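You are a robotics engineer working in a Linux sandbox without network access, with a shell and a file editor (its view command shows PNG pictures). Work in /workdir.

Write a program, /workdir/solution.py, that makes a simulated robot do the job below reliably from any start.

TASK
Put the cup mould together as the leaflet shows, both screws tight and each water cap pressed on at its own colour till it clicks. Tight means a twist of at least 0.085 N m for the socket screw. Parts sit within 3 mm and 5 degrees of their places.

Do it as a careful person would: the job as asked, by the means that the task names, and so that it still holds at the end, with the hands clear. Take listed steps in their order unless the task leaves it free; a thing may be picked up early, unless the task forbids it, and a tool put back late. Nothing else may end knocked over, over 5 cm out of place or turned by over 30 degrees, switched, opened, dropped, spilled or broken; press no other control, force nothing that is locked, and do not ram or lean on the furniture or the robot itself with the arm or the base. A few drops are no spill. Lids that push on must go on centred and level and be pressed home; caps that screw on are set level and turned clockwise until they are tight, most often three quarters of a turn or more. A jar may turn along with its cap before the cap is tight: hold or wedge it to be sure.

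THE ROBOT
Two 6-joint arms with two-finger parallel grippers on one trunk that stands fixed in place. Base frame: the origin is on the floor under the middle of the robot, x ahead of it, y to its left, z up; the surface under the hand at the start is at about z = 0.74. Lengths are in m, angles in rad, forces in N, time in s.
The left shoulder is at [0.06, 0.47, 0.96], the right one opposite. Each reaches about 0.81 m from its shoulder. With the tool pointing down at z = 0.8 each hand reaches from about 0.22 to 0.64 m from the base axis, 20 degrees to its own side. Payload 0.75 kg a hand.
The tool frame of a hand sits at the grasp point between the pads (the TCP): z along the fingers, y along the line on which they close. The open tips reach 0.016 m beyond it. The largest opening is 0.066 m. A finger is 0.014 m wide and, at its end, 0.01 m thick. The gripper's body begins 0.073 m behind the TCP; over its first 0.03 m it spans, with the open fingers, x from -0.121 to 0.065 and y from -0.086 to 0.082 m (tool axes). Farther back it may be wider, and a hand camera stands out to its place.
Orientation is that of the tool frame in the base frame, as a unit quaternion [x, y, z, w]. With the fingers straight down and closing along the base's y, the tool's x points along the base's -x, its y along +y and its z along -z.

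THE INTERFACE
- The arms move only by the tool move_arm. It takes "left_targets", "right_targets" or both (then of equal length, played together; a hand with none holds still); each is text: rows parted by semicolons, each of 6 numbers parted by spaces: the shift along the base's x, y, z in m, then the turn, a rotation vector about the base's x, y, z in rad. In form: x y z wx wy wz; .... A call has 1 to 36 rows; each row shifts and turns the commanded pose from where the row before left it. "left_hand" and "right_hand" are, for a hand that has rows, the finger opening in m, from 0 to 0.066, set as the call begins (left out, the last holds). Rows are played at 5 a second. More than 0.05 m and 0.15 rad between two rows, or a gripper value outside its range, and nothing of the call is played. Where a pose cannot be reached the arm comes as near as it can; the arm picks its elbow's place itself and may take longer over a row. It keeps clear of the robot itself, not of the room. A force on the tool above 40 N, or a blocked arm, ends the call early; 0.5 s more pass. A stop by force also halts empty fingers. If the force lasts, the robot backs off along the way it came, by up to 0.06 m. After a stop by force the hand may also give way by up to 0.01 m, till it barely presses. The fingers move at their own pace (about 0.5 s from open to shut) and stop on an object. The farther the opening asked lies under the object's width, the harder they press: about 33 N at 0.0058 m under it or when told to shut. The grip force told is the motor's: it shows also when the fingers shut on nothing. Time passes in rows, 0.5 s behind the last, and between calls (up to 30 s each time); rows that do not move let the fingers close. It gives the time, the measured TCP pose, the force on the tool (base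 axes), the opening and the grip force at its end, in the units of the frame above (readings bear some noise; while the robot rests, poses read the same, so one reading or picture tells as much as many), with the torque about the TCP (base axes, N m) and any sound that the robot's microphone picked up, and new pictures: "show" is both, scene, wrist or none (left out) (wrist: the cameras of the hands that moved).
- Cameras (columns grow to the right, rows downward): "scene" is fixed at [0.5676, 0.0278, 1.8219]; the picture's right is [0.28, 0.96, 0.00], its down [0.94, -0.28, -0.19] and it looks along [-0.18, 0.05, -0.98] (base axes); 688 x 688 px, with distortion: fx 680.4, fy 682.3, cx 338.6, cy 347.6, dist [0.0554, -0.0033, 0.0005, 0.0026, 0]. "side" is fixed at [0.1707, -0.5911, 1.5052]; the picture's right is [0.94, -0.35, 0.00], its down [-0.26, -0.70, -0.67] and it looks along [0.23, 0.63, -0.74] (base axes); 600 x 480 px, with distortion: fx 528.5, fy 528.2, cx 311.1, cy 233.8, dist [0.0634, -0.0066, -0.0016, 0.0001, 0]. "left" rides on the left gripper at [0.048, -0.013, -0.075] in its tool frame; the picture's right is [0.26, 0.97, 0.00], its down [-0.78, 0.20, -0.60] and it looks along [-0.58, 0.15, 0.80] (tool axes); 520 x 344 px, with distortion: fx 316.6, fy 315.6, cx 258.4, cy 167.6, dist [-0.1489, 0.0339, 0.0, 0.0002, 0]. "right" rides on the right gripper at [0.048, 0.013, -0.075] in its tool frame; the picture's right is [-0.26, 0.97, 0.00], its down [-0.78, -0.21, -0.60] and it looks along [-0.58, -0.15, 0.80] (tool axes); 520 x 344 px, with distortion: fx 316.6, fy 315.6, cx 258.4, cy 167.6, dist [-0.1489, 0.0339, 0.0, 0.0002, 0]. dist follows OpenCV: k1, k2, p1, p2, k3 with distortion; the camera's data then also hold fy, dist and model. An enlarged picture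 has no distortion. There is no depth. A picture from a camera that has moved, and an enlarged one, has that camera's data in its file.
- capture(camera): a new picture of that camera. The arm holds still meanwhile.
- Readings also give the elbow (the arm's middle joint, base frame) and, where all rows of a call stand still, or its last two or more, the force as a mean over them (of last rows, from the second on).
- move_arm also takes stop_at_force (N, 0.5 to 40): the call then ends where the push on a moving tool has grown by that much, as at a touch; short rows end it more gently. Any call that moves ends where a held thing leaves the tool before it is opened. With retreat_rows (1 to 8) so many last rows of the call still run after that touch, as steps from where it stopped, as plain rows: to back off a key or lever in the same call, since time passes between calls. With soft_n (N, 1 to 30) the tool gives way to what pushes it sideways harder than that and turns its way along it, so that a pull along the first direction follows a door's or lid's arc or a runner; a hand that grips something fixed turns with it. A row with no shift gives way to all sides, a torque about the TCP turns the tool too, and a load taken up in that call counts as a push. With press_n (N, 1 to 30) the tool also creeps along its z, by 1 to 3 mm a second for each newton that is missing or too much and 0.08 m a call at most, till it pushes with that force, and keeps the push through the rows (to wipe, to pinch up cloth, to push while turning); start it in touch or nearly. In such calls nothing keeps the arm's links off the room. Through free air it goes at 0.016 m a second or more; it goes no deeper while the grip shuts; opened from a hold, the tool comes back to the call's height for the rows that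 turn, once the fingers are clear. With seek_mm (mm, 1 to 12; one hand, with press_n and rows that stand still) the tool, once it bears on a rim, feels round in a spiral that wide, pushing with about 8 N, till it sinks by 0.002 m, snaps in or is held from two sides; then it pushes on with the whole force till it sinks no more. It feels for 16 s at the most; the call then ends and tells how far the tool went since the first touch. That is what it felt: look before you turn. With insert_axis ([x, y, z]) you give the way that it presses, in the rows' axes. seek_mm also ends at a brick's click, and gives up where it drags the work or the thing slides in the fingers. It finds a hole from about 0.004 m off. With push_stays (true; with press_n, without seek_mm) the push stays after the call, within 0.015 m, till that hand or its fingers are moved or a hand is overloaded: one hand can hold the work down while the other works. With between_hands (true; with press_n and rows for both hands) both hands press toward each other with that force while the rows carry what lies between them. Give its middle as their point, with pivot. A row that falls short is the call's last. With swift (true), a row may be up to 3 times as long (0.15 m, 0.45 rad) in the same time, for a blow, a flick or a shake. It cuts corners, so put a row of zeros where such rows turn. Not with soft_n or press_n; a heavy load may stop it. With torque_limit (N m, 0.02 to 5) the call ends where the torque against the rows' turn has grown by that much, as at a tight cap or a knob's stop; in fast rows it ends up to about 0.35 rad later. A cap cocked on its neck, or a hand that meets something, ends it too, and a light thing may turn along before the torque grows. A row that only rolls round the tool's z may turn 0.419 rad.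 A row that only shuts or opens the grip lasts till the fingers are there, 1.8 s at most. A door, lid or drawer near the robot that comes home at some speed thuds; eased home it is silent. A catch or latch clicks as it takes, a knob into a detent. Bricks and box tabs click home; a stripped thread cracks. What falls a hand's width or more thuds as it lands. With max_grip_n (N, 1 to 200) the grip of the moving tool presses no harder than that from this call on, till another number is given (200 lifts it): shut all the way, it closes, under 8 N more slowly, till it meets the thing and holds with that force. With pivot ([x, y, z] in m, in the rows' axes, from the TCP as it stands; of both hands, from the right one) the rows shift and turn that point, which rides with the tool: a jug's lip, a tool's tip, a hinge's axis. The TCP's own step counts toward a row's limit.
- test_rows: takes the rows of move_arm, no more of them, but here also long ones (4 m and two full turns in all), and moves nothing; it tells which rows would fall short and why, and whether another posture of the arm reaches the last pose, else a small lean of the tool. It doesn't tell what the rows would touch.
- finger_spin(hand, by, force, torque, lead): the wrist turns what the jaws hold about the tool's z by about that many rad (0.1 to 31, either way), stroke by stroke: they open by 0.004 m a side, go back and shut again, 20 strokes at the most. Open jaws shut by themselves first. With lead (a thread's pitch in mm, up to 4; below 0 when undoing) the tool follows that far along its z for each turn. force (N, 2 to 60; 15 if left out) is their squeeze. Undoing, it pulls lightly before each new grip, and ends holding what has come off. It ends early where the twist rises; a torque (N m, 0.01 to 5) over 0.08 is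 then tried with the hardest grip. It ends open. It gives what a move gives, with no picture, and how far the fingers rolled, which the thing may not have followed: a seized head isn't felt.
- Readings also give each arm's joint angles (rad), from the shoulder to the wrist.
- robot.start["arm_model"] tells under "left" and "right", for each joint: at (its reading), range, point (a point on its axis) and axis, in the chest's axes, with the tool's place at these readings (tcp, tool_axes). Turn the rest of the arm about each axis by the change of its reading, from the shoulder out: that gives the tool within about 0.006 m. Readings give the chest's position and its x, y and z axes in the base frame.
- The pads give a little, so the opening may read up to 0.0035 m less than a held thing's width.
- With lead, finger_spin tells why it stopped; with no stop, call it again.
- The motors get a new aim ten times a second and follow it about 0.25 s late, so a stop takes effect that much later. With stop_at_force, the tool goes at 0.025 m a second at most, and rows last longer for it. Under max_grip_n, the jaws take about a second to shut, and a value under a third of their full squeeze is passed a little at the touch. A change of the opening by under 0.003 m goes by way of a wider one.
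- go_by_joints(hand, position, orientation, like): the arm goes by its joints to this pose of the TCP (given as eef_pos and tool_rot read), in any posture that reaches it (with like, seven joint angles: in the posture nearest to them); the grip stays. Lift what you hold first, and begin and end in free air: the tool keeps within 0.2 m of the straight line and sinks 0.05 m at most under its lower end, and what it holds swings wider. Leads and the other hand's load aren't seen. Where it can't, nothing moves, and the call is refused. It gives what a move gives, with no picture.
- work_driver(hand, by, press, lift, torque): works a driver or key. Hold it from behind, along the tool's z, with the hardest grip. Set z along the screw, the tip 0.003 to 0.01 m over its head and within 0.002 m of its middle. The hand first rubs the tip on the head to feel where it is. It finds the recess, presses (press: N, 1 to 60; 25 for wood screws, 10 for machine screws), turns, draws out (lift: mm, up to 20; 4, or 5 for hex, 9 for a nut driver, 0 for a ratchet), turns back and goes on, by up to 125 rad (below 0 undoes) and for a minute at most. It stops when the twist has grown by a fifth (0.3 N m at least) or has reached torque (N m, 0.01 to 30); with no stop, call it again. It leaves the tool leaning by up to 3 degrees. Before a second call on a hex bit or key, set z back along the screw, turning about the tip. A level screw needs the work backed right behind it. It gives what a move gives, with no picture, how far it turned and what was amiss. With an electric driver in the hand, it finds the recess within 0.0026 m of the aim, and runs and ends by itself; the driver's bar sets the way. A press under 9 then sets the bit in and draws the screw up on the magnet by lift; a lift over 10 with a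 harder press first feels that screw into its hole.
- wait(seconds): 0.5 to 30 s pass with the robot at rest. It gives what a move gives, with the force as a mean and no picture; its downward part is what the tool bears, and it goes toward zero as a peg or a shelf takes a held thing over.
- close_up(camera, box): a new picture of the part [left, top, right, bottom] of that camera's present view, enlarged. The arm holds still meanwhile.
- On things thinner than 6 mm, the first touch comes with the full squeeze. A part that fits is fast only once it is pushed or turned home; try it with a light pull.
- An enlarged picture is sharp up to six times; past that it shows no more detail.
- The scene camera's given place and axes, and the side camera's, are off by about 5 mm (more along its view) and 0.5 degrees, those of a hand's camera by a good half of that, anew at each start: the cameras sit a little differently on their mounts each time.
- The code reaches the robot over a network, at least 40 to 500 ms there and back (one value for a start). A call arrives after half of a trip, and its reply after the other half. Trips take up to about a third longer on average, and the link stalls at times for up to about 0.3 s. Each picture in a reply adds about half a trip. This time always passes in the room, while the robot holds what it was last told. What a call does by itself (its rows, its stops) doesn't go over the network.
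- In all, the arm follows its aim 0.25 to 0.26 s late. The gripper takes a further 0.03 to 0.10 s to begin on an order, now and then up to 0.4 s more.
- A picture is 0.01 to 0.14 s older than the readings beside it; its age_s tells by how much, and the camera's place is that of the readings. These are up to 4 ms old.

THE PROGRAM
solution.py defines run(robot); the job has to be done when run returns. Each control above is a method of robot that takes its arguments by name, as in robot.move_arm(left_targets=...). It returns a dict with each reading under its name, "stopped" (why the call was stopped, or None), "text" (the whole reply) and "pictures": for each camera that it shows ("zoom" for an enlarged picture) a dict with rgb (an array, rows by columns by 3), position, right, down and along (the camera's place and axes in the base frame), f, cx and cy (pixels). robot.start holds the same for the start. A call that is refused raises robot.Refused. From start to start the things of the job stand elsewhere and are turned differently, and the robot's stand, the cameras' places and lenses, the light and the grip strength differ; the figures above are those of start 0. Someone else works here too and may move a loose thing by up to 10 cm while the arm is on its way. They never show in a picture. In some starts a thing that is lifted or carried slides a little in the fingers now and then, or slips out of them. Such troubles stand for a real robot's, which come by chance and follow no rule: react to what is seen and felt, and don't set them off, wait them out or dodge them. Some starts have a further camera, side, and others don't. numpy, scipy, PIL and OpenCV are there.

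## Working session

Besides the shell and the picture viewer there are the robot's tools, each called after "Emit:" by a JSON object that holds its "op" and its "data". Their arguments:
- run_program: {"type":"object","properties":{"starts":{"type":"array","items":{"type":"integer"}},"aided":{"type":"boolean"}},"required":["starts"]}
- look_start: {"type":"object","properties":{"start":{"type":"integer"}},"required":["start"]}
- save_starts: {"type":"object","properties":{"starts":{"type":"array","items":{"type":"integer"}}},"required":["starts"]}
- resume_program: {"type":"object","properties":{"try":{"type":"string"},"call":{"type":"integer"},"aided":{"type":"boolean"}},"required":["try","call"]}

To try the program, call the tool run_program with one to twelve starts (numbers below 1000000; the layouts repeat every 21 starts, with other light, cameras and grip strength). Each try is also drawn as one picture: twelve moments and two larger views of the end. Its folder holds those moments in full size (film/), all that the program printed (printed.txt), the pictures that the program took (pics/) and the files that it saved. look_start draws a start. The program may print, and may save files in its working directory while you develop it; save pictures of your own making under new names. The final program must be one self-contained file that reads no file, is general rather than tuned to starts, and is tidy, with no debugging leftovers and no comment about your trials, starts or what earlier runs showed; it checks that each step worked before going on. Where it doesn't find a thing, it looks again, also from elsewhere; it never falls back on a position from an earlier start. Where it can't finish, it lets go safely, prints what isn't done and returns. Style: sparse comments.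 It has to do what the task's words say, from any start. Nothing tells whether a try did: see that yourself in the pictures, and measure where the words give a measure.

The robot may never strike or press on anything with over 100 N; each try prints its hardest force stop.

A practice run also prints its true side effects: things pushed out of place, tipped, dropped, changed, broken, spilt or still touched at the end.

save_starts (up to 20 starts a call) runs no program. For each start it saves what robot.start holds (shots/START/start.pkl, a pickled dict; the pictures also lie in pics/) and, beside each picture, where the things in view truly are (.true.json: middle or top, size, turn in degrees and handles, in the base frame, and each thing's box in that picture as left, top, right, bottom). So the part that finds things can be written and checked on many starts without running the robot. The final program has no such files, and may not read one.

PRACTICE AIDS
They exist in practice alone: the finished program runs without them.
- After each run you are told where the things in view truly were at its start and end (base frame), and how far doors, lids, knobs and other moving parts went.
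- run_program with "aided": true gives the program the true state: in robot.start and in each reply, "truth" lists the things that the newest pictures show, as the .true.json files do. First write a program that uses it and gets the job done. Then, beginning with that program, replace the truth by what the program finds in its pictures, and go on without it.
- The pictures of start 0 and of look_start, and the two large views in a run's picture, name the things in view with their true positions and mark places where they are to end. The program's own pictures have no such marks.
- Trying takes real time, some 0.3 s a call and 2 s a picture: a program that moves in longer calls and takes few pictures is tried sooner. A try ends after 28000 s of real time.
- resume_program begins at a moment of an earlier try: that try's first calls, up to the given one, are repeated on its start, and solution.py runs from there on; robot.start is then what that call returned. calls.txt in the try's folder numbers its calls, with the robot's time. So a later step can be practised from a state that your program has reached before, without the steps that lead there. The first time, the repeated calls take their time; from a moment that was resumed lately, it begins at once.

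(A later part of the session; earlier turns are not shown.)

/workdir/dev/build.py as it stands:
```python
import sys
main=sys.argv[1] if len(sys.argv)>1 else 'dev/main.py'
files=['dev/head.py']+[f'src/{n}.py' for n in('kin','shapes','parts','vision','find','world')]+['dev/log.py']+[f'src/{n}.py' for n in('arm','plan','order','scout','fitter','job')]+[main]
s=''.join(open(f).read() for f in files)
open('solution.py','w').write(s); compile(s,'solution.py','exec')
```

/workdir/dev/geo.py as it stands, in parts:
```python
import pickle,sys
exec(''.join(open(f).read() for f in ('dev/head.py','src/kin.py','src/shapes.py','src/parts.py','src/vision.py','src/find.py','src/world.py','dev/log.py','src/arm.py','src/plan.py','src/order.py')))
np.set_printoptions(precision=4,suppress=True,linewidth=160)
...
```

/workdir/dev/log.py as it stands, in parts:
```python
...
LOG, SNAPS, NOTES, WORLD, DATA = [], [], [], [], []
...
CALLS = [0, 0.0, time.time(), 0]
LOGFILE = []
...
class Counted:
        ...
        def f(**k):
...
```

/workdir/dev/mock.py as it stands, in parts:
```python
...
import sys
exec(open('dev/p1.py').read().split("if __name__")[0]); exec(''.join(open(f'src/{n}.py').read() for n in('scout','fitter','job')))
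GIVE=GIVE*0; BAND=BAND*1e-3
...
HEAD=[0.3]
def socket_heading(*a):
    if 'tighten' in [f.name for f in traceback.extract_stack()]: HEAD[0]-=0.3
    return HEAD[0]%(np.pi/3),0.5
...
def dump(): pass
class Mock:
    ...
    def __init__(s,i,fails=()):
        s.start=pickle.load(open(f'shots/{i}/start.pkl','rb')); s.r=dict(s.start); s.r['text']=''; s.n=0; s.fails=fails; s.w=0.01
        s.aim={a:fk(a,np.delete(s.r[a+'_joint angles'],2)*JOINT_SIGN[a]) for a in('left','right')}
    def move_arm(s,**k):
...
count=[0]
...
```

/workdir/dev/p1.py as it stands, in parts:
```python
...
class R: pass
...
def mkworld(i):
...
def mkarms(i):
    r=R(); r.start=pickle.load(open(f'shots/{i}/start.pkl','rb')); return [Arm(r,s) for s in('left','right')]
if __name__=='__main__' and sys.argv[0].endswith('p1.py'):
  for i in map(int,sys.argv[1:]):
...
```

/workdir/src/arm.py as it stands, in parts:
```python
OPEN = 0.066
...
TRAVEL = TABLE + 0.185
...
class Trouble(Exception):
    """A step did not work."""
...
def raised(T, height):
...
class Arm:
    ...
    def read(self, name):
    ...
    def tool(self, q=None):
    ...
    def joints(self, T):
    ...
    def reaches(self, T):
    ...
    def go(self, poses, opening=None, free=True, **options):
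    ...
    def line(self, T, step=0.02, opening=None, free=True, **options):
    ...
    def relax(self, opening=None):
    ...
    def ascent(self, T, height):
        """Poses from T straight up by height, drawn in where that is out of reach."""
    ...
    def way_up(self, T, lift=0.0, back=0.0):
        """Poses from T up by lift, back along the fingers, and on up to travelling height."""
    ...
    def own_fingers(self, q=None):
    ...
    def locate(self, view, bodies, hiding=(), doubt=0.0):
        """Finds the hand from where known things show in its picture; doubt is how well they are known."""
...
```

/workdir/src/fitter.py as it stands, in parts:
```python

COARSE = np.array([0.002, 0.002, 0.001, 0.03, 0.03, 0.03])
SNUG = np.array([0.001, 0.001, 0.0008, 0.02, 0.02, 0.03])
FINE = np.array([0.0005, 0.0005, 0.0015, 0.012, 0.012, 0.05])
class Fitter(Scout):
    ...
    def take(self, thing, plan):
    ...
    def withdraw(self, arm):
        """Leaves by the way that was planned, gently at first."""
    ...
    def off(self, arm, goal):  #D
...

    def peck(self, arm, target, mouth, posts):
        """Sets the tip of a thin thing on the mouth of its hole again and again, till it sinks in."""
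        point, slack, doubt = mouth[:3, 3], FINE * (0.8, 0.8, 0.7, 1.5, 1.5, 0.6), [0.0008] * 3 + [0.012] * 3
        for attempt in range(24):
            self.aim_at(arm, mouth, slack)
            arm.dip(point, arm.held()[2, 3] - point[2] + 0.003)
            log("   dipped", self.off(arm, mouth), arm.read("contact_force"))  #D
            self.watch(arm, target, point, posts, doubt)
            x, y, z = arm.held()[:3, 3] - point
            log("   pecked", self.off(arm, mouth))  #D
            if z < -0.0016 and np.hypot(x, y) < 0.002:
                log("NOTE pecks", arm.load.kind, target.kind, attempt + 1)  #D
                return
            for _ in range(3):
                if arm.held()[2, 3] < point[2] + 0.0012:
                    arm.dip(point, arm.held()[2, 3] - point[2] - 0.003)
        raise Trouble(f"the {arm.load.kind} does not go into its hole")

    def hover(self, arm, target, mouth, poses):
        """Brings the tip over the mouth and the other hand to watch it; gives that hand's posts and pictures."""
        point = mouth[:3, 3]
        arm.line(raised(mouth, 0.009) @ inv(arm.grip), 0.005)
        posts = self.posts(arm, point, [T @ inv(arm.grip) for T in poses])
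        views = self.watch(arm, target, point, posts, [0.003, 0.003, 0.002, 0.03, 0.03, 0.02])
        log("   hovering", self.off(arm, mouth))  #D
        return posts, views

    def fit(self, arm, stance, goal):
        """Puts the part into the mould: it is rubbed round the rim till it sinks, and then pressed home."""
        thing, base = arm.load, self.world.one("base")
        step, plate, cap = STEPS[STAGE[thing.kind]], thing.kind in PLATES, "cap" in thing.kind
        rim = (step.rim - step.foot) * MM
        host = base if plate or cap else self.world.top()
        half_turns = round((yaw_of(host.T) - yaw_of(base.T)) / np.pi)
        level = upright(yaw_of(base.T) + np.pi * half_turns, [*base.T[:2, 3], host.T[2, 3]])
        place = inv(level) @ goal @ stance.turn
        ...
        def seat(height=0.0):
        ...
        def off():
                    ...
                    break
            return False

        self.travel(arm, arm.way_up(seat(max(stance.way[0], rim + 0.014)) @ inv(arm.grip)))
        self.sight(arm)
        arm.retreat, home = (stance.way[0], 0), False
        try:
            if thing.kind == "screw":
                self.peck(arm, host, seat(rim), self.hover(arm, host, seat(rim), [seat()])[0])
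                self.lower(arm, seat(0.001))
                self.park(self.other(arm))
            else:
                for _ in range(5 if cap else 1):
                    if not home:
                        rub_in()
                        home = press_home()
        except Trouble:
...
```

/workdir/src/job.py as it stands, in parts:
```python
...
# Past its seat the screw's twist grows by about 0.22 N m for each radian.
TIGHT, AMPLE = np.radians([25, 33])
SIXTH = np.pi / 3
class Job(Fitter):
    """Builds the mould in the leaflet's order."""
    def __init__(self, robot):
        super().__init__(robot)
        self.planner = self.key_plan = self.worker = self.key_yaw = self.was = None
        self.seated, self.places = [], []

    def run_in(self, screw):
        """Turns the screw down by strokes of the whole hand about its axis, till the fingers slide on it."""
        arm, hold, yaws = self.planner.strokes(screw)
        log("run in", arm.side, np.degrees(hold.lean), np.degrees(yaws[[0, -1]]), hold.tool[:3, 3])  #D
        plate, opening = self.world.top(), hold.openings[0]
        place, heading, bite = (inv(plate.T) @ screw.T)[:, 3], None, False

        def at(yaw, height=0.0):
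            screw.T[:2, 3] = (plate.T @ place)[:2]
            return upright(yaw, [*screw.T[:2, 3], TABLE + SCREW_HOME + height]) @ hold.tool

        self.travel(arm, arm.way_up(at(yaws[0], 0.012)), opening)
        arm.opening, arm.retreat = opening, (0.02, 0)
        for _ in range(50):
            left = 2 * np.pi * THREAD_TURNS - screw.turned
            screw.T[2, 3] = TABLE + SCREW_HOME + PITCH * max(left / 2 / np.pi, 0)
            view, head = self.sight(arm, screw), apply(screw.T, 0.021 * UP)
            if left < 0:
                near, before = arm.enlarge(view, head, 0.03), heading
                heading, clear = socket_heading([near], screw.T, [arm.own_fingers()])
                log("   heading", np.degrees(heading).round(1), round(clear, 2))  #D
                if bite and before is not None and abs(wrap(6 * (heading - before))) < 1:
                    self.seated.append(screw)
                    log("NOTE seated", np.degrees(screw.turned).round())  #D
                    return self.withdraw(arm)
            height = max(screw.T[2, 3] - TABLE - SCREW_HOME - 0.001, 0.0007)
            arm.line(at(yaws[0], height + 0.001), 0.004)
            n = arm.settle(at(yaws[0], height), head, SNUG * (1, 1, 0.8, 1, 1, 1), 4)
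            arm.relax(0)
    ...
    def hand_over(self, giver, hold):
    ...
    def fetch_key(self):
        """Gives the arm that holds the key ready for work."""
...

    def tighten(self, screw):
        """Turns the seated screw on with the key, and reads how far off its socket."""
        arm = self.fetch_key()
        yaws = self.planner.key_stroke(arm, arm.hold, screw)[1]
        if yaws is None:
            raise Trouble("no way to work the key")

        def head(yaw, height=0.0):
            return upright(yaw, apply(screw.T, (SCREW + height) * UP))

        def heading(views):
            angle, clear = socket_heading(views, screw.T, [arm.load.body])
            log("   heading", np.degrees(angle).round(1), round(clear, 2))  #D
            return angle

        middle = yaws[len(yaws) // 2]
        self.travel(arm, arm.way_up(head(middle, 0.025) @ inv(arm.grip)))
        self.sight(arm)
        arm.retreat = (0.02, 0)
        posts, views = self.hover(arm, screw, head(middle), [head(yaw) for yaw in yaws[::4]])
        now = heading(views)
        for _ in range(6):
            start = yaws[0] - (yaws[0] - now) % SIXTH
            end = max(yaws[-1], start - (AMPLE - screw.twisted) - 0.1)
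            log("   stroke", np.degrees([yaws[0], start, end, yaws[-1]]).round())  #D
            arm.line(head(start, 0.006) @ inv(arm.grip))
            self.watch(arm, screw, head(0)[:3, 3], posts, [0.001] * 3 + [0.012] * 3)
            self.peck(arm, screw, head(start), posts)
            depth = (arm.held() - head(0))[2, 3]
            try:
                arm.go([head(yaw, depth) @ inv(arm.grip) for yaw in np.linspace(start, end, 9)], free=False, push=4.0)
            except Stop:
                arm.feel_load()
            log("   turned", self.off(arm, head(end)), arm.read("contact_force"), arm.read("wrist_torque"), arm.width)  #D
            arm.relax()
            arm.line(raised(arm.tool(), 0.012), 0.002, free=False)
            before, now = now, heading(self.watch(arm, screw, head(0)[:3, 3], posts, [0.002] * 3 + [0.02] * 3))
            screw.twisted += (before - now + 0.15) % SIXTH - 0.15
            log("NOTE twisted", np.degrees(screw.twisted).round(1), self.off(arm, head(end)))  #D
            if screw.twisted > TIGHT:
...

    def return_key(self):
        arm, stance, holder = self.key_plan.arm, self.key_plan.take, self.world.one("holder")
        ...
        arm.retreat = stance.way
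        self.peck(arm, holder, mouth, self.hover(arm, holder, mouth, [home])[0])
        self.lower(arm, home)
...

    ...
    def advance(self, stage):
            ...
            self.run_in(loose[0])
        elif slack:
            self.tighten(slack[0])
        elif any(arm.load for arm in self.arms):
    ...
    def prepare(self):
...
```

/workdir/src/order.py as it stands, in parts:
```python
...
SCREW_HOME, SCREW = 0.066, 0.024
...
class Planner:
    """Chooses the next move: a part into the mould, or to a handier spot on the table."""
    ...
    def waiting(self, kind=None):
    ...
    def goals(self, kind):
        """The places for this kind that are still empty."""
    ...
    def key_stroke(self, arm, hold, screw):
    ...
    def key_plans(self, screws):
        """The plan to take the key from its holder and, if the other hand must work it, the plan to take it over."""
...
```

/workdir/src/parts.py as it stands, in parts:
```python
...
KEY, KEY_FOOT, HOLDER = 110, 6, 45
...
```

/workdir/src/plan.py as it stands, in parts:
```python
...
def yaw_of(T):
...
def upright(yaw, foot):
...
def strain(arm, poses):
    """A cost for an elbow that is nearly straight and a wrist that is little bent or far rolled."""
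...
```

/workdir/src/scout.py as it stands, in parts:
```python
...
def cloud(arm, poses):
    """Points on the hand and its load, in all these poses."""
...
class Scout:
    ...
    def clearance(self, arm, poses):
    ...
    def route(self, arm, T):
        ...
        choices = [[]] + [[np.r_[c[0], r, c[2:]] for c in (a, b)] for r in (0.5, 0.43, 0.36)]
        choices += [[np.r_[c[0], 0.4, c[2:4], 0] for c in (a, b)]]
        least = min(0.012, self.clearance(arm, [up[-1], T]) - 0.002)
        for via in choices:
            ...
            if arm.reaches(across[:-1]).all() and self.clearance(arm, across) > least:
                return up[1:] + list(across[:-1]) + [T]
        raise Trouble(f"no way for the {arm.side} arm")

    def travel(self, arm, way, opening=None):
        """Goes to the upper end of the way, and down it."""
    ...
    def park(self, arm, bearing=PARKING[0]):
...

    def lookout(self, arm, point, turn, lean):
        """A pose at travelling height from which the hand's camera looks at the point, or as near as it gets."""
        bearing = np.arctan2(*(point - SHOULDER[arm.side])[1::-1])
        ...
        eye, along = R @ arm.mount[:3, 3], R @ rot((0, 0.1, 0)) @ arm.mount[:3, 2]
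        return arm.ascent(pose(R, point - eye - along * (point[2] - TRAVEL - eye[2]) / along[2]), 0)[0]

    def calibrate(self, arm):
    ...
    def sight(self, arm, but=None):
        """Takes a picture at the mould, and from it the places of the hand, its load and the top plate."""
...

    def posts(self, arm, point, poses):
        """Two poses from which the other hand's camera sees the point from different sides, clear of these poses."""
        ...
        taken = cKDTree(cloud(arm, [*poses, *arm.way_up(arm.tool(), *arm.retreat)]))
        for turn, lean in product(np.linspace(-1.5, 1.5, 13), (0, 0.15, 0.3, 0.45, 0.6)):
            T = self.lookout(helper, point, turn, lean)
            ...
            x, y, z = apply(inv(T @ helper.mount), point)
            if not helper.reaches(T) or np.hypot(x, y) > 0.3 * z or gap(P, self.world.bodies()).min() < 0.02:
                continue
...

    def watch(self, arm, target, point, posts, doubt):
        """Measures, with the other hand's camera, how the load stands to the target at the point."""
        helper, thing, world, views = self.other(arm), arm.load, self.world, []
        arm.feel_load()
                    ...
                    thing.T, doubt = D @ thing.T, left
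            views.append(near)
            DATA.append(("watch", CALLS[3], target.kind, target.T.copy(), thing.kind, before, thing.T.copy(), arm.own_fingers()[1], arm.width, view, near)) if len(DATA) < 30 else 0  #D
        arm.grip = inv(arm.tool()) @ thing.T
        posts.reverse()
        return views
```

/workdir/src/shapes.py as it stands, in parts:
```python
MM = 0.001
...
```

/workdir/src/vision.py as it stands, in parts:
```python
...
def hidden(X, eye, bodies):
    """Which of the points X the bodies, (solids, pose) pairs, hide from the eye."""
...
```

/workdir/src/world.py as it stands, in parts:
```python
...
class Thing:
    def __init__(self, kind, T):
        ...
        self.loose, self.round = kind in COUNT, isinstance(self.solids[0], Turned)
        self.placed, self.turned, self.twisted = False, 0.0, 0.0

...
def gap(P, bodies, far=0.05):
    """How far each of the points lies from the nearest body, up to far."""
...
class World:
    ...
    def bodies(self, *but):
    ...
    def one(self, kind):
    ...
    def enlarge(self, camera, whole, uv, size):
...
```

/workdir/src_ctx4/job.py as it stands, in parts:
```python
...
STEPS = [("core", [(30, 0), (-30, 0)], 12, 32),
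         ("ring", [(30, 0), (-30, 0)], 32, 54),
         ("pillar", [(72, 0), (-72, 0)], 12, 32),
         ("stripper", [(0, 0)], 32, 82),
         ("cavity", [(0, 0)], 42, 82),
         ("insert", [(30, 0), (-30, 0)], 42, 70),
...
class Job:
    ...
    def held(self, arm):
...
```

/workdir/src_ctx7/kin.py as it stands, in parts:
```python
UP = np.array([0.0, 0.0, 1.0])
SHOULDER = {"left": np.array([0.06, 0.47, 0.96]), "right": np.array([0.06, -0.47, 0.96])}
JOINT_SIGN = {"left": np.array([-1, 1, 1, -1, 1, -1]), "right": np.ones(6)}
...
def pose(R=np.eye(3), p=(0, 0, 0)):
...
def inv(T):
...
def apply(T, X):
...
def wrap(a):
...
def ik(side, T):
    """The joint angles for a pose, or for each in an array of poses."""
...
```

```bash
cd /workdir; cat > dev/k8.py <<'EOF'
# posts for the key at both screws and the holder, per layout
import sys
exec(open('dev/p1.py').read().split("if __name__")[0]); exec(''.join(open(f'src/{n}.py').read() for n in('scout','fitter','job')))
def log(*a): print(*a) if 'posts' in a[0] else 0
for i in map(int,sys.argv[1:]):
    r=R(); r.start=pickle.load(open(f'shots/{i}/start.pkl','rb')); job=Job(r); w=job.world=mkworld(i); w.red_side=1
    P=job.planner=Planner(w,job.arms)
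    for step in STEPS[:8]:
        for t,G in zip(P.waiting(step.kind),P.goals(step.kind)): t.T,t.placed=G,True
    screws=[t for t in w.things if t.kind=='screw']
    for s in screws: s.T=raised(s.T,-0.004)
    plan,worker=P.key_plans(screws); arm,hold=worker or (plan.arm,plan.hold); key=w.one('key')
    print('layout',i,arm.side,np.degrees(hold.lean).round())
    arm.load,arm.hold,arm.grip,arm.retreat=key,hold,inv(hold.tool),(0.02,0)
    def put(T): arm.reading=dict(arm.reading); arm.reading[arm.side+'_joint angles']=np.insert(ik(arm.side,T)*JOINT_SIGN[arm.side],2,0)
    for s in screws:
        yaws=P.key_stroke(arm,hold,s)[1]; p=apply(s.T,SCREW*UP)
        put(upright(yaws[len(yaws)//2],p+0.009*UP)@hold.tool)
        job.posts(arm,p,[upright(y,p)@hold.tool for y in yaws[::4]])
    arm.load=None; arm,hold=plan.arm,plan.hold
    arm.load,arm.hold,arm.grip,arm.retreat=key,hold,inv(hold.tool),plan.take.way
    home=key.T@plan.take.turn; put(raised(home,0.048)@hold.tool)
    job.posts(arm,home[:3,3]+0.039*UP,[home@hold.tool])
EOF
export OMP_NUM_THREADS=1 OPENBLAS_NUM_THREADS=1
sed -i 's/^        for turn, lean in product(np.linspace(-1.5, 1.5, 13), (0, 0.15, 0.3, 0.45, 0.6)):/&\n            pass  #DBG/' src/scout.py
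python3 - <<'EOF'
s=open('/workdir/src/scout.py').read()
s=s.replace("            pass  #DBG\n","")
open('/workdir/src/scout.py','w').write(s)
d=s.replace("            if not helper.reaches(T) or","            print(round(turn,2),lean,helper.reaches(T),helper.joints(T).round(2),round(np.hypot(x,y)/z,2),round(gap(P, self.world.bodies()).min(),3),round(taken.query(P)[0].min(),3),(eye-point).round(2))\n            if not helper.reaches(T) or")
open('/tmp/scout_dbg.py','w').write(d)
EOF
sed "s#open(f'src/{n}.py').read() for n in('scout','fitter','job')#open(f).read() for f in('/tmp/scout_dbg.py','src/fitter.py','src/job.py')#" dev/k8.py > /tmp/k8.py; python3 /tmp/k8.py 5 | head -67
```

```text
layout 5 left 42.0
-1.5 0 True [ 0.97  0.94  0.52 -0.    1.69  1.57] 1.16 0.05 0.003 [-0.17 -0.08  0.17]
-1.5 0.15 True [ 1.04  0.94  0.52 -0.15  1.69  1.61] 1.15 0.05 0.002 [-0.19 -0.07  0.16]
-1.5 0.3 True [ 1.11  0.95  0.52 -0.3   1.71  1.67] 1.15 0.05 0.002 [-0.21 -0.06  0.15]
-1.5 0.45 True [ 1.18  0.97  0.52 -0.45  1.74  1.72] 1.14 0.05 0.011 [-0.23 -0.05  0.14]
-1.5 0.6 True [ 1.28  1.    0.52 -0.58  1.79  1.79] 1.12 0.05 0.008 [-0.27 -0.04  0.13]
-1.25 0 True [ 0.97  0.94  0.52 -0.    1.69  1.32] 0.91 0.05 0.003 [-0.18 -0.09  0.17]
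-1.25 0.15 True [ 1.04  0.94  0.52 -0.15  1.65  1.37] 0.84 0.05 0.002 [-0.2  -0.07  0.16]
-1.25 0.3 True [ 1.11  0.95  0.52 -0.3   1.63  1.43] 0.77 0.05 0.007 [-0.22 -0.06  0.15]
-1.25 0.45 True [ 1.2   0.97  0.52 -0.45  1.63  1.51] 0.7 0.05 0.01 [-0.24 -0.04  0.14]
-1.25 0.6 True [ 1.31  1.    0.52 -0.6   1.66  1.61] 0.64 0.05 0.005 [-0.28 -0.03  0.13]
-1.0 0 True [ 0.97  0.94  0.52 -0.    1.69  1.07] 0.73 0.05 0.004 [-0.19 -0.1   0.17]
-1.0 0.15 True [ 1.04  0.94  0.52 -0.14  1.62  1.12] 0.61 0.05 0.004 [-0.2  -0.08  0.16]
-1.0 0.3 True [ 1.11  0.95  0.52 -0.28  1.56  1.19] 0.5 0.05 0.002 [-0.22 -0.06  0.15]
-1.0 0.45 True [ 1.2   0.97  0.52 -0.43  1.53  1.28] 0.4 0.05 0.004 [-0.24 -0.04  0.14]
-1.0 0.6 True [ 1.32  1.    0.52 -0.59  1.53  1.41] 0.32 0.05 0.009 [-0.29 -0.02  0.13]
-0.75 0 True [ 0.97  0.94  0.52 -0.    1.69  0.81] 0.58 0.05 0.004 [-0.19 -0.11  0.17]
-0.75 0.15 True [ 1.02  0.94  0.52 -0.11  1.59  0.86] 0.43 0.05 0.003 [-0.2  -0.09  0.16]
-0.75 0.3 True [ 1.09  0.95  0.52 -0.24  1.49  0.93] 0.31 0.05 0.006 [-0.21 -0.07  0.15]
-0.75 0.45 True [ 1.17  0.97  0.52 -0.38  1.42  1.03] 0.19 0.05 0.005 [-0.23 -0.04  0.14]
-0.75 0.6 True [ 1.3   1.    0.52 -0.55  1.38  1.18] 0.11 0.05 0.009 [-0.28 -0.01  0.13]
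-0.5 0 True [ 0.96  0.94  0.52 -0.    1.69  0.55] 0.46 0.05 0.004 [-0.19 -0.13  0.17]
-0.5 0.15 True [ 1.    0.94  0.52 -0.08  1.56  0.59] 0.3 0.05 0.003 [-0.19 -0.11  0.16]
-0.5 0.3 True [ 1.05  0.95  0.52 -0.18  1.43  0.65] 0.16 0.05 0.002 [-0.19 -0.08  0.15]
-0.5 0.45 True [ 1.12  0.97  0.52 -0.3   1.32  0.75] 0.09 0.05 0.003 [-0.21 -0.05  0.14]
-0.5 0.6 True [ 1.23  0.71  1.05 -0.52  1.01  1.03] 0.1 0.05 0.011 [-0.27 -0.06  0.13]
-0.25 0 True [ 0.95  0.94  0.52 -0.    1.69  0.29] 0.37 0.05 0.002 [-0.18 -0.15  0.17]
-0.25 0.15 True [ 0.97  0.94  0.52 -0.05  1.54  0.31] 0.2 0.05 0.003 [-0.17 -0.13  0.16]
-0.25 0.3 True [ 1.    0.95  0.52 -0.1   1.39  0.35] 0.06 0.05 0.002 [-0.17 -0.1   0.15]
-0.25 0.45 True [ 1.05  0.79  0.86 -0.19  1.08  0.45] 0.1 0.05 0.003 [-0.19 -0.1   0.14]
-0.25 0.6 True [ 1.13  0.52  1.39 -0.4   0.72  0.71] 0.1 0.05 0.004 [-0.24 -0.13  0.13]
0.0 0 True [ 0.93  0.94  0.52 -0.    1.69  0.02] 0.32 0.05 0.002 [-0.16 -0.16  0.17]
0.0 0.15 True [ 0.93  0.94  0.52 -0.    1.53  0.03] 0.14 0.05 0.001 [-0.15 -0.15  0.16]
0.0 0.3 True [ 0.94  0.95  0.52 -0.01  1.37  0.04] 0.04 0.05 0.002 [-0.14 -0.13  0.15]
0.0 0.45 True [ 0.95  0.7   1.02 -0.03  0.97  0.06] 0.1 0.05 0.001 [-0.16 -0.14  0.14]
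0.0 0.6 True [ 0.98  0.43  1.55 -0.08  0.57  0.13] 0.1 0.05 0.011 [-0.2  -0.18  0.13]
0.25 0 True [ 0.91  0.94  0.52  0.    1.69 -0.24] 0.3 0.05 0.003 [-0.15 -0.18  0.17]
0.25 0.15 True [ 0.89  0.94  0.52  0.04  1.54 -0.26] 0.13 0.05 0.003 [-0.13 -0.17  0.16]
0.25 0.3 True [ 0.87  0.95  0.52  0.08  1.38 -0.28] 0.04 0.05 0.002 [-0.11 -0.15  0.15]
0.25 0.45 True [ 0.85  0.71  1.01  0.16  0.99 -0.36] 0.1 0.05 0.007 [-0.12 -0.17  0.14]
0.25 0.6 True [ 0.81  0.43  1.54  0.33  0.62 -0.56] 0.1 0.05 0.039 [-0.15 -0.23  0.13]
0.5 0 True [ 0.89  0.94  0.52  0.    1.69 -0.51] 0.32 0.05 0.002 [-0.13 -0.19  0.17]
0.5 0.15 True [ 0.86  0.94  0.52  0.08  1.55 -0.54] 0.17 0.05 0.003 [-0.11 -0.18  0.16]
0.5 0.3 True [ 0.81  0.95  0.52  0.17  1.42 -0.59] 0.06 0.05 0.003 [-0.08 -0.18  0.15]
0.5 0.45 True [ 0.76  0.8   0.84  0.29  1.15 -0.72] 0.1 0.05 0.01 [-0.07 -0.2   0.14]
0.5 0.6 True [ 0.67  0.54  1.37  0.53  0.84 -1.02] 0.1 0.05 0.058 [-0.09 -0.26  0.13]
0.75 0 True [ 0.87  0.94  0.52  0.    1.69 -0.78] 0.38 0.05 0.005 [-0.11 -0.2   0.17]
0.75 0.15 True [ 0.82  0.94  0.52  0.11  1.58 -0.82] 0.26 0.05 0.003 [-0.09 -0.2   0.16]
0.75 0.3 True [ 0.76  0.95  0.52  0.23  1.48 -0.89] 0.15 0.05 0.008 [-0.06 -0.2   0.15]
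0.75 0.45 True [ 0.68  0.97  0.52  0.37  1.4  -0.99] 0.09 0.05 0.02 [-0.03 -0.22  0.14]
0.75 0.6 True [ 0.56  0.74  1.    0.58  1.16 -1.26] 0.1 0.05 0.062 [-0.02 -0.27  0.13]
1.0 0 True [ 0.86  0.94  0.52  0.    1.69 -1.05] 0.46 0.05 0.003 [-0.09 -0.21  0.17]
1.0 0.15 True [ 0.8   0.94  0.52  0.13  1.62 -1.1 ] 0.37 0.05 0.004 [-0.07 -0.21  0.16]
1.0 0.3 True [ 0.72  0.95  0.52  0.28  1.56 -1.17] 0.28 0.05 0.014 [-0.04 -0.22  0.15]
1.0 0.45 True [ 0.63  0.97  0.52  0.43  1.52 -1.26] 0.2 0.05 0.03 [-0.02 -0.24  0.14]
1.0 0.6 True [ 0.51  1.    0.52  0.59  1.52 -1.39] 0.12 0.05 0.076 [ 0.02 -0.28  0.13]
1.25 0 True [ 0.85  0.94  0.52  0.    1.69 -1.31] 0.58 0.05 0.004 [-0.07 -0.21  0.17]
1.25 0.15 True [ 0.78  0.94  0.52  0.15  1.65 -1.36] 0.52 0.05 0.007 [-0.05 -0.22  0.16]
1.25 0.3 True [ 0.7   0.95  0.52  0.3   1.63 -1.43] 0.46 0.05 0.025 [-0.03 -0.24  0.15]
1.25 0.45 True [ 0.61  0.97  0.52  0.45  1.63 -1.51] 0.41 0.05 0.041 [-0.01 -0.26  0.14]
1.25 0.6 True [ 0.49  1.    0.52  0.6   1.67 -1.62] 0.35 0.05 0.084 [ 0.02 -0.3   0.13]
1.5 0 True [ 0.84  0.94  0.52  0.    1.69 -1.57] 0.72 0.05 0.003 [-0.06 -0.21  0.17]
1.5 0.15 True [ 0.77  0.94  0.52  0.15  1.69 -1.62] 0.71 0.05 0.011 [-0.04 -0.22  0.16]
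1.5 0.3 True [ 0.69  0.95  0.52  0.3   1.71 -1.67] 0.71 0.05 0.031 [-0.03 -0.24  0.15]
1.5 0.45 True [ 0.61  0.97  0.52  0.44  1.74 -1.74] 0.69 0.05 0.061 [-0.01 -0.26  0.14]
1.5 0.6 True [ 0.5   1.    0.52  0.58  1.8  -1.82] 0.66 0.05 0.098 [ 0.01 -0.3   0.13]
   posts 3 [array([-0.09, -0.26,  0.13]), array([ 0.02, -0.28,  0.13])]Traceback (most recent call last):
  File "/tmp/k8.py", line 23, in <module>
    job.posts(arm,home[:3,3]+0.039*UP,[home@hold.tool])
    ~~~~~~~~~^^^^^^^^^^^^^^^^^^^^^^^^^^^^^^^^^^^^^^^^^^
  File "<string>", line 157, in posts
BrokenPipeError: [Errno 32] Broken pipe
```

```bash
cd /workdir; python3 - <<'EOF'
def sub(path, old, new):
    s=open(path).read(); assert s.count(old)==1,(path,old,s.count(old)); open(path,'w').write(s.replace(old,new))
sub('src/scout.py','''    def lookout(self, arm, point, turn, lean):
''','''    def lookout(self, arm, point, turn, lean, distance=None):
''')
sub('src/scout.py','''        return arm.ascent(pose(R, point - eye - along * (point[2] - TRAVEL - eye[2]) / along[2]), 0)[0]
''','''        distance = distance or np.hypot(*along[:2]) * (point[2] - TRAVEL - eye[2]) / along[2]
        return arm.ascent(pose(R, [*(point - eye)[:2] - distance * along[:2] / np.hypot(*along[:2]), TRAVEL]), 0)[0]
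''')
s=open('src/scout.py').read()
a=s.index('    def posts'); b=s.index('    def watch')
s=s[:a]+'''    def vantages(self, arm, point, poses):
        """The poses, clear of the other hand in these poses, from which the point shows; each with its line of sight."""
        other = self.other(arm)
        taken, bodies = cKDTree(cloud(other, poses)), self.world.bodies(other.load)
        for turn, lean, distance in product(np.linspace(-1.2, 1.2, 9), (0.2, 0.45, 0.7, 0.9), (0.15, 0.22, 0.28, 0.34, 0.42)):
            T = self.lookout(arm, point, turn, lean, distance)
            eye, P = (T @ arm.mount)[:3, 3], cloud(arm, [T])
            x, y, z = apply(inv(T @ arm.mount), point)
            if abs(x) < 0.55 * z and -0.2 * z < y < 0.35 * z and strain(arm, T) < 5 and taken.query(P)[0].min() > 0.04:
                if gap(P, bodies).min() > 0.02 and not hidden(point[None] + 0.002 * UP, eye, [*bodies, other.own_fingers()])[0]:
                    yield T, point - eye

    def posts(self, arm, point, poses):
        """Two vantages from which the other hand, between them, sees best where something is."""
        found = [(T, (np.eye(3) - np.outer(ray, ray) / (ray @ ray)) / (ray @ ray))
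                 for T, ray in self.vantages(self.other(arm), point, [*poses, *arm.way_up(arm.tool(), *arm.retreat)])]
        pairs = [(np.trace(np.linalg.inv(a + b + 0.1 * np.eye(3))), [A, B]) for (A, a), (B, b) in combinations(found, 2)]
        log("   posts", len(found), [((T @ self.other(arm).mount)[:3, 3] - point).round(2) for T in min(pairs, key=first)[1]] if pairs else "")  #D
        return min(pairs, key=first)[1] if pairs else [T for T, _ in found]

'''+s[b:]
open('src/scout.py','w').write(s)
EOF
export OMP_NUM_THREADS=1 OPENBLAS_NUM_THREADS=1; time python3 dev/k8.py 0 1 2 3 5 8 10 13 16
```

```text
layout 0 right 42.0
   posts 49 [array([0.07, 0.21, 0.14]), array([-0.31,  0.14,  0.12])]
   posts 50 [array([0.05, 0.21, 0.14]), array([-0.34,  0.01,  0.12])]
   posts 83 [array([-0.06,  0.33,  0.17]), array([-0.42,  0.07,  0.17])]
layout 1 right 30.0
   posts 63 [array([0.02, 0.28, 0.12]), array([-0.32, -0.04,  0.12])]
   posts 58 [array([0.09, 0.27, 0.12]), array([-0.26,  0.1 ,  0.12])]
   posts 79 [array([-0.07,  0.34,  0.17]), array([-0.42,  0.12,  0.17])]
layout 2 right 12.0
   posts 66 [array([0.05, 0.28, 0.12]), array([-0.28, -0.01,  0.12])]
   posts 59 [array([-0.05,  0.28,  0.12]), array([-0.26, -0.1 ,  0.12])]
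   posts 76 [array([-0.06,  0.35,  0.17]), array([-0.41,  0.17,  0.17])]
layout 3 right 30.0
   posts 63 [array([0.02, 0.28, 0.12]), array([-0.32, -0.04,  0.12])]
   posts 58 [array([0.09, 0.27, 0.12]), array([-0.26,  0.1 ,  0.12])]
   posts 79 [array([-0.08,  0.34,  0.17]), array([-0.42,  0.12,  0.17])]
layout 5 left 42.0
   posts 47 [array([-0.34,  0.  ,  0.12]), array([-0.  , -0.25,  0.12])]
   posts 52 [array([-0.33, -0.1 ,  0.12]), array([-0.03, -0.28,  0.12])]
   posts 80 [array([-0.07,  0.29,  0.19]), array([-0.29,  0.01,  0.19])]
layout 8 left 42.0
   posts 52 [array([-0.23, -0.16,  0.12]), array([ 0.04, -0.22,  0.14])]
   posts 47 [array([-0.38,  0.03,  0.12]), array([ 0.02, -0.28,  0.12])]
   posts 79 [array([-0.08,  0.38,  0.17]), array([-0.43,  0.08,  0.17])]
layout 10 right 6.0
   posts 65 [array([0.04, 0.28, 0.12]), array([-0.27,  0.07,  0.12])]
   posts 65 [array([0.11, 0.26, 0.12]), array([-0.28,  0.05,  0.12])]
   posts 76 [array([-0.08,  0.43,  0.17]), array([-0.42,  0.22,  0.17])]
layout 13 left 42.0
   posts 46 [array([-0.38,  0.04,  0.12]), array([ 0.01, -0.28,  0.12])]
   posts 51 [array([-0.35, -0.06,  0.12]), array([-0.  , -0.25,  0.12])]
   posts 84 [array([-0.05,  0.35,  0.17]), array([-0.31,  0.05,  0.19])]
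layout 16 right 42.0
   posts 49 [array([0.07, 0.21, 0.14]), array([-0.31,  0.14,  0.12])]
   posts 49 [array([0.05, 0.21, 0.14]), array([-0.34,  0.01,  0.12])]
   posts 84 [array([-0.06,  0.33,  0.17]), array([-0.42,  0.07,  0.17])]
real	1m1.080s
user	0m51.768s
sys	0m7.309s
```

```bash
cd /workdir; python3 - <<'EOF'
def sub(path, old, new):
    s=open(path).read(); assert s.count(old)==1,(path,old,s.count(old)); open(path,'w').write(s.replace(old,new))
s=open('src/job.py').read()
a=s.index('    def tighten'); b=s.index('    def return_key')
s=s[:a]+'''    def tighten(self, screw):
        """Turns the seated screw on with the key."""
        arm = self.fetch_key()
        yaws = self.planner.key_stroke(arm, arm.hold, screw)[1]
        if yaws is None:
            raise Trouble("no way to work the key")
        start = yaws[0] - (yaws[0] - screw.heading) % SIXTH
        end = max(yaws[-1], start - (AMPLE - screw.twisted) - PLAY)
        heads = [upright(yaw, apply(screw.T, SCREW * UP)) for yaw in np.linspace(start, end, 9)]
        log("stroke", np.degrees([yaws[0], start, end, yaws[-1]]).round())  #D
        self.travel(arm, arm.way_up(raised(heads[0], 0.025) @ inv(arm.grip)))
        self.sight(arm)
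        arm.retreat, self.unread = (0.02, 0), screw
        self.peck(arm, screw, heads[0], heads[::4])
        depth = (arm.held() - heads[0])[2, 3]
        arm.go([raised(T, depth) @ inv(arm.grip) for T in heads[1:]], free=False, push=4.0)
        log("   turned", self.off(arm, heads[-1]), arm.read("contact_force"), arm.read("wrist_torque"), arm.width)  #D
        arm.relax()
        self.withdraw(arm)

    def read_socket(self, screw):
        """Reads off the screw's socket how far the key has turned it."""
        arm, head = min(self.arms, key=lambda a: a.load is not None), apply(screw.T, SCREW * UP)
        self.park(self.other(arm))
        vantages = list(self.vantages(arm, head, [self.other(arm).tool()]))
        if not vantages:
            raise Trouble("no way to see the screw")
        self.travel(arm, [min(vantages, key=lambda v: v[1][2] / (v[1] @ v[1]))[0]], OPEN)
        near = arm.enlarge(self.sight(arm, screw), head, 0.03)
        DATA.append(("socket", CALLS[3], screw.T.copy(), near))  #D
        heading, clear = socket_heading([near], screw.T, [])
        turn = (screw.heading - heading + 0.15) % SIXTH - 0.15
        screw.heading, screw.twisted, self.unread = heading, screw.twisted + turn, None
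        log("NOTE twisted", np.degrees([heading, turn, screw.twisted]).round(1), round(clear, 2))  #D
        if turn < 0.08 and screw.twisted <= TIGHT:
            raise Trouble("the screw has not followed the key")

'''+s[b:]
open('src/job.py','w').write(s)
sub('src/job.py','self.peck(arm, holder, mouth, self.hover(arm, holder, mouth, [home])[0])','self.peck(arm, holder, mouth, [home])')
sub('src/job.py','TIGHT, AMPLE = np.radians([25, 33])','TIGHT, AMPLE, PLAY = np.radians([25, 33, 6])')
sub('src/job.py','self.key_yaw = self.was = None','self.key_yaw = self.was = self.unread = None')
sub('src/job.py','''        elif slack:
''','''        elif self.unread:
            self.read_socket(self.unread)
        elif slack:
''')
sub('src/job.py','place, heading, bite = (inv(plate.T) @ screw.T)[:, 3], None, False','place, screw.heading, bite = (inv(plate.T) @ screw.T)[:, 3], None, False')
sub('src/job.py','''0.03), heading
                heading, clear = socket_heading([near], screw.T, [arm.own_fingers()])
                log("   heading", np.degrees(heading).round(1), round(clear, 2))  #D
                if bite and before is not None and abs(wrap(6 * (heading - before))) < 1:''','''0.03), screw.heading
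                screw.heading, clear = socket_heading([near], screw.T, [arm.own_fingers()])
                log("   heading", np.degrees(screw.heading).round(1), round(clear, 2))  #D
                if bite and before is not None and abs(wrap(6 * (screw.heading - before))) < 1:''')
sub('src/world.py','self.placed, self.turned, self.twisted = False, 0.0, 0.0','self.placed, self.turned, self.twisted, self.heading = False, 0.0, 0.0, None')
s=open('src/fitter.py').read()
a=s.index('    def hover'); b=s.index('    def fit(')
s=s[:a]+s[b:]
s=s.replace('self.peck(arm, host, seat(rim), self.hover(arm, host, seat(rim), [seat()])[0])','self.peck(arm, host, seat(rim), [seat()])')
s=s.replace('''    def peck(self, arm, target, mouth, posts):
        """Sets the tip of a thin thing on the mouth of its hole again and again, till it sinks in."""
        point, slack, doubt = mouth[:3, 3], FINE * (0.8, 0.8, 0.7, 1.5, 1.5, 0.6), [0.0008] * 3 + [0.012] * 3
''','''    def peck(self, arm, target, mouth, then):
        """Sets the tip of a thin thing on the mouth of its hole again and again, till it sinks in.

        The other hand watches, keeping clear of the poses that the thing is then to take."""
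        point, slack, doubt = mouth[:3, 3], FINE * (0.8, 0.8, 0.7, 1.5, 1.5, 0.6), [0.0008] * 3 + [0.012] * 3
        arm.line(raised(mouth, 0.009) @ inv(arm.grip), 0.005)
        posts = self.posts(arm, point, [T @ inv(arm.grip) for T in then])
        self.watch(arm, target, point, posts, [0.003, 0.003, 0.002, 0.03, 0.03, 0.02])
        log("   hovering", self.off(arm, mouth))  #D
''')
open('src/fitter.py','w').write(s)
sub('src/scout.py','helper, thing, world, views = self.other(arm), arm.load, self.world, []','helper, thing, world = self.other(arm), arm.load, self.world')
sub('src/scout.py','            views.append(near)\n','')
sub('src/scout.py','        return views\n','')
EOF
cat > dev/x_key1.py <<'EOF'


def experiment(job):
    w = job.world
    job.prepare()
    P, key, holder = job.planner, w.one("key"), w.one("holder")
    def shot(arm, point, tag, widths=(0.03,), T=None):
        view = arm.view()
        arm.locate(view, w.bodies(w.one("leaflet"), key), doubt=0.001)
        DATA.append((tag, CALLS[3], T, view, *[arm.enlarge(view, point, x) for x in widths]))
        log("shot", tag, (view.T[:3, 3] - point).round(2))
        return view
    for screw in P.waiting("screw"):
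        head = apply(screw.T, SCREW * UP)
        arm = min(job.arms, key=lambda a: np.linalg.norm(SHOULDER[a.side] - head))
        job.park(job.other(arm))
        vs = list(job.vantages(arm, head, [job.other(arm).tool()]))
        for d in (0.1, 0.25, 0.4):
            if vs:
                job.travel(arm, [min(vs, key=lambda v: abs(np.hypot(*v[1][:2]) - d))[0]], OPEN)
                shot(arm, head, "screw", T=screw.T.copy())
                log("   heading", screw.T[:2, 3], np.degrees(socket_heading([DATA[-1][-1]], screw.T, w.bodies(screw))[0]).round(1))
    right, left = job.arms[1], job.arms[0]
    job.park(left)
    top = apply(holder.T, HOLDER * MM * UP)
    vs = list(job.vantages(right, top, [left.tool()]))
    for T, ray in [vs[0], vs[len(vs) // 2], vs[-1]]:
        job.travel(right, [T], OPEN)
        shot(right, top, "inholder", (0.07,), (key.T.copy(), holder.T.copy()))
    job.seated = [Thing("screw", G) for G in P.goals("screw")]
    job.key_plan, job.worker = P.key_plans(job.seated)
    log("key", job.key_plan.arm.side, np.degrees(job.key_plan.hold.lean), job.key_plan.take, job.worker and np.degrees(job.worker[1].lean))
    job.key_yaw = yaw_of(key.T @ job.key_plan.take.turn)
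    job.take(key, job.key_plan)
    arm = job.key_plan.arm
    helper = job.other(arm)
    T = upright(job.key_yaw - 0.3, w.one("base").T[:3, 3] + (0, -0.03, 0.1))
    job.travel(arm, [T @ inv(arm.grip)])
    job.sight(arm)
    key.T = arm.held()
    vs = list(job.vantages(helper, key.T[:3, 3], [arm.tool()]))
    posts = job.posts(arm, key.T[:3, 3], [])
    for post in posts + [min(vs, key=lambda v: v[1] @ v[1])[0]]:
        job.travel(helper, [post], OPEN)
        view = shot(helper, key.T[:3, 3], "tip", (0.04,), key.T.copy())
        DATA[-1] += (helper.enlarge(view, apply(key.T, 0.09 * UP), 0.11),)
    if job.worker:
        job.hand_over(arm, job.worker[1])
        job.travel(helper, [upright(yaw_of(helper.held()), w.one("base").T[:3, 3] + (0, 0.03, 0.11)) @ inv(helper.grip)])
        job.sight(helper)
        key.T = helper.held()
        for post in job.posts(helper, key.T[:3, 3], []):
            job.travel(arm, [post], OPEN)
            shot(arm, key.T[:3, 3], "tip2", (0.04,), key.T.copy())
    else:
        job.park(arm)
    dump()
    job.return_key()


def run(robot):
    LOGFILE.append(open("log.txt", "w"))
    robot = Counted(robot)
    try:
        job = Job(robot)
        WORLD.append(job.world)
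        experiment(job)
    except Exception:
        traceback.print_exc(file=LOGFILE[0])
        NOTES.append(traceback.format_exc()[-300:])
    log("NOTE end")
    dump()
    LOGFILE[0].close()
    print("\n".join(NOTES[-14:]))
EOF
sed -i 's/for attempt in range(24):/for attempt in range(PECKS):/' src/fitter.py; sed -i 's/^COARSE = /PECKS = 3\nCOARSE = /' src/fitter.py
python3 dev/build.py dev/x_key1.py
export OMP_NUM_THREADS=1 OPENBLAS_NUM_THREADS=1
python3 dev/mock.py 0 2>&1 | tail -8
sed "s#^job.work().*#exec(open('dev/x_key1.py').read()); Planner.spots; experiment(job); print('ok',CALLS)#" dev/mock.py > /tmp/m.py; python3 /tmp/m.py 5 2>&1 | tail -5
```

```text
[666 p180 1313s 48r] TROUBLE no way for the left arm
[674 p182 1332s 50r] NOTE twisted [17.2  0.   0. ] 0.5
[674 p182 1332s 50r] TROUBLE the screw has not followed the key
[684 p185 1359s 52r] TROUBLE no way for the left arm
[692 p187 1379s 55r] NOTE twisted [17.2  0.   0. ] 0.5
[692 p187 1379s 55r] TROUBLE the screw has not followed the key
[692 p187 1379s 55r] NOTE gave up: the screw has not followed the key
[695, 1388.0000000000043, 1797872880.8285332, 187]
  File "/tmp/m.py", line 69, in <module>
    exec(open('dev/x_key1.py').read()); Planner.spots; experiment(job); print('ok',CALLS)
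                                                       ~~~~~~~~~~^^^^^
  File "<string>", line 27, in experiment
IndexError: list index out of range
```

```bash
cd /workdir; export OMP_NUM_THREADS=1 OPENBLAS_NUM_THREADS=1
python3 - <<'EOF'
s=open('/workdir/src/scout.py').read()
s=s.replace('''                return up[1:] + list(across[:-1]) + [T]
''','''                return up[1:] + list(across[:-1]) + [T]
            log("   barred", a.round(2), b.round(2), arm.reaches(across[:-1]).mean().round(2), arm.joints(across)[:, 4].min().round(2), round(self.clearance(arm, across), 3), round(least, 3))  #D
''')
open('/workdir/src/scout.py','w').write(s)
EOF
python3 dev/mock.py 0 >/dev/null 2>&1; grep -B7 -m2 "no way" my/mock.txt | cut -c1-200
```

```text
[612 p165 1174s 50r]    load 0.9 [0. 0. 0. 0. 0. 0.]
[612 p165 1174s 50r]    load 0.9 [0. 0. 0. 0. 0. 0.]
[612 p165 1174s 50r]    barred [-0.35  0.48  0.92 -1.64  0.45] [-1.4   0.36  0.92  1.21  0.7 ] 1.0 0.48 -0.014 0.012
[612 p165 1174s 50r]    barred [-0.35  0.48  0.92 -1.64  0.45] [-1.4   0.36  0.92  1.21  0.7 ] 1.0 0.67 -0.015 0.012
[612 p165 1174s 50r]    barred [-0.35  0.48  0.92 -1.64  0.45] [-1.4   0.36  0.92  1.21  0.7 ] 1.0 0.52 -0.014 0.012
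[612 p165 1174s 50r]    barred [-0.35  0.48  0.92 -1.64  0.45] [-1.4   0.36  0.92  1.21  0.7 ] 1.0 0.42 0.006 0.012
[612 p165 1174s 50r]    barred [-0.35  0.48  0.92 -1.64  0.45] [-1.4   0.36  0.92  1.21  0.7 ] 1.0 0.91 -0.013 0.012
[612 p165 1174s 50r] TROUBLE no way for the left arm
--
[630 p170 1221s 52r]    load 0.9 [0. 0. 0. 0. 0. 0.]
[630 p170 1221s 52r]    load 0.9 [0. 0. 0. 0. 0. 0.]
[630 p170 1221s 52r]    barred [-0.35  0.48  0.92 -1.64  0.45] [-1.4   0.36  0.92  1.21  0.7 ] 1.0 0.48 -0.014 0.012
[630 p170 1221s 52r]    barred [-0.35  0.48  0.92 -1.64  0.45] [-1.4   0.36  0.92  1.21  0.7 ] 1.0 0.67 -0.015 0.012
[630 p170 1221s 52r]    barred [-0.35  0.48  0.92 -1.64  0.45] [-1.4   0.36  0.92  1.21  0.7 ] 1.0 0.52 -0.014 0.012
[630 p170 1221s 52r]    barred [-0.35  0.48  0.92 -1.64  0.45] [-1.4   0.36  0.92  1.21  0.7 ] 1.0 0.42 0.006 0.012
[630 p170 1221s 52r]    barred [-0.35  0.48  0.92 -1.64  0.45] [-1.4   0.36  0.92  1.21  0.7 ] 1.0 0.91 -0.013 0.012
[630 p170 1221s 52r] TROUBLE no way for the left arm
```

```bash
cd /workdir; export OMP_NUM_THREADS=1 OPENBLAS_NUM_THREADS=1
python3 - <<'EOF'
def sub(path, old, new):
    s=open(path).read(); assert s.count(old)==1,(path,old,s.count(old)); open(path,'w').write(s.replace(old,new))
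sub('src/scout.py','''        choices += [[np.r_[c[0], 0.4, c[2:4], 0] for c in (a, b)]]
''','''        choices += [[np.r_[(a[0] + b[0]) / 2, 0.3, a[2], (a[3] + b[3]) / 2, 0]]]
        choices += [[np.r_[c[0], r, c[2] + rise, c[3], 0] for c in (a, b)] for r, rise in ((0.4, 0), (0.27, 0.03))]
''')
sub('dev/x_key1.py','job.vantages(right, top, [left.tool()])','job.vantages(right, top + (-0.012, -0.006, 0), [left.tool()])')
sub('dev/mock.py',"if 'tighten' in [f.name for f in traceback.extract_stack()]: HEAD","if 'read_socket' in [f.name for f in traceback.extract_stack()]: HEAD")
EOF
(for i in 0 10 8; do python3 dev/mock.py $i 2>&1 | grep -v "pecks\|seated" | tail -8; done) &
sed "s#^job.work().*#exec(open('dev/x_key1.py').read()); Planner.spots; experiment(job); print('ok',CALLS)#; s#my/mock.txt#/tmp/mock.txt#" dev/mock.py > /tmp/m.py; for i in 5 0 10; do python3 /tmp/m.py $i 2>&1 | tail -5; done; wait;  python3 dev/build.py dev/x_key1.py
```

```text
ok [157, 332.2999999999997, 1797873037.9479165, 64]
ok [118, 268.90000000000003, 1797873053.431266, 51]
ok [108, 229.10000000000008, 1797873068.1401136, 51]
[632 p173 1222s 51r] NOTE twisted [ 0.  17.2 17.2] 0.5
[661 p184 1295s 55r] NOTE twisted [42.8 17.2 34.4] 0.5
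[696 p195 1368s 59r] NOTE twisted [25.6 -8.4 -8.4] 0.5
[696 p195 1368s 59r] TROUBLE the screw has not followed the key
[725 p206 1437s 61r] NOTE twisted [ 8.4 17.2  8.8] 0.5
[753 p217 1504s 65r] NOTE twisted [51.2 17.2 25.9] 0.5
[904, 1780.5000000000052, 1797873037.7220657, 261]
[587 p164 1130s 46r] NOTE twisted [ 0.  17.2 17.2] 0.5
[616 p175 1198s 49r] NOTE twisted [42.8 17.2 34.4] 0.5
[643 p186 1261s 51r] NOTE twisted [25.6 -8.4 -8.4] 0.5
[643 p186 1261s 51r] TROUBLE the screw has not followed the key
[672 p197 1328s 54r] NOTE twisted [ 8.4 17.2  8.8] 0.5
[700 p208 1393s 56r] NOTE twisted [51.2 17.2 25.9] 0.5
[840, 1641.2000000000028, 1797873111.1359465, 252]
[687 p185 1336s 28r] NOTE twisted [ 0.  17.2 17.2] 0.5
[716 p196 1409s 31r] NOTE twisted [42.8 17.2 34.4] 0.5
[744 p207 1482s 33r] NOTE twisted [25.6 -8.4 -8.4] 0.5
[744 p207 1482s 33r] TROUBLE the screw has not followed the key
[774 p218 1553s 35r] NOTE twisted [ 8.4 17.2  8.8] 0.5
[803 p229 1623s 38r] NOTE twisted [51.2 17.2 25.9] 0.5
[969, 1930.8000000000063, 1797873171.2920074, 277]
```

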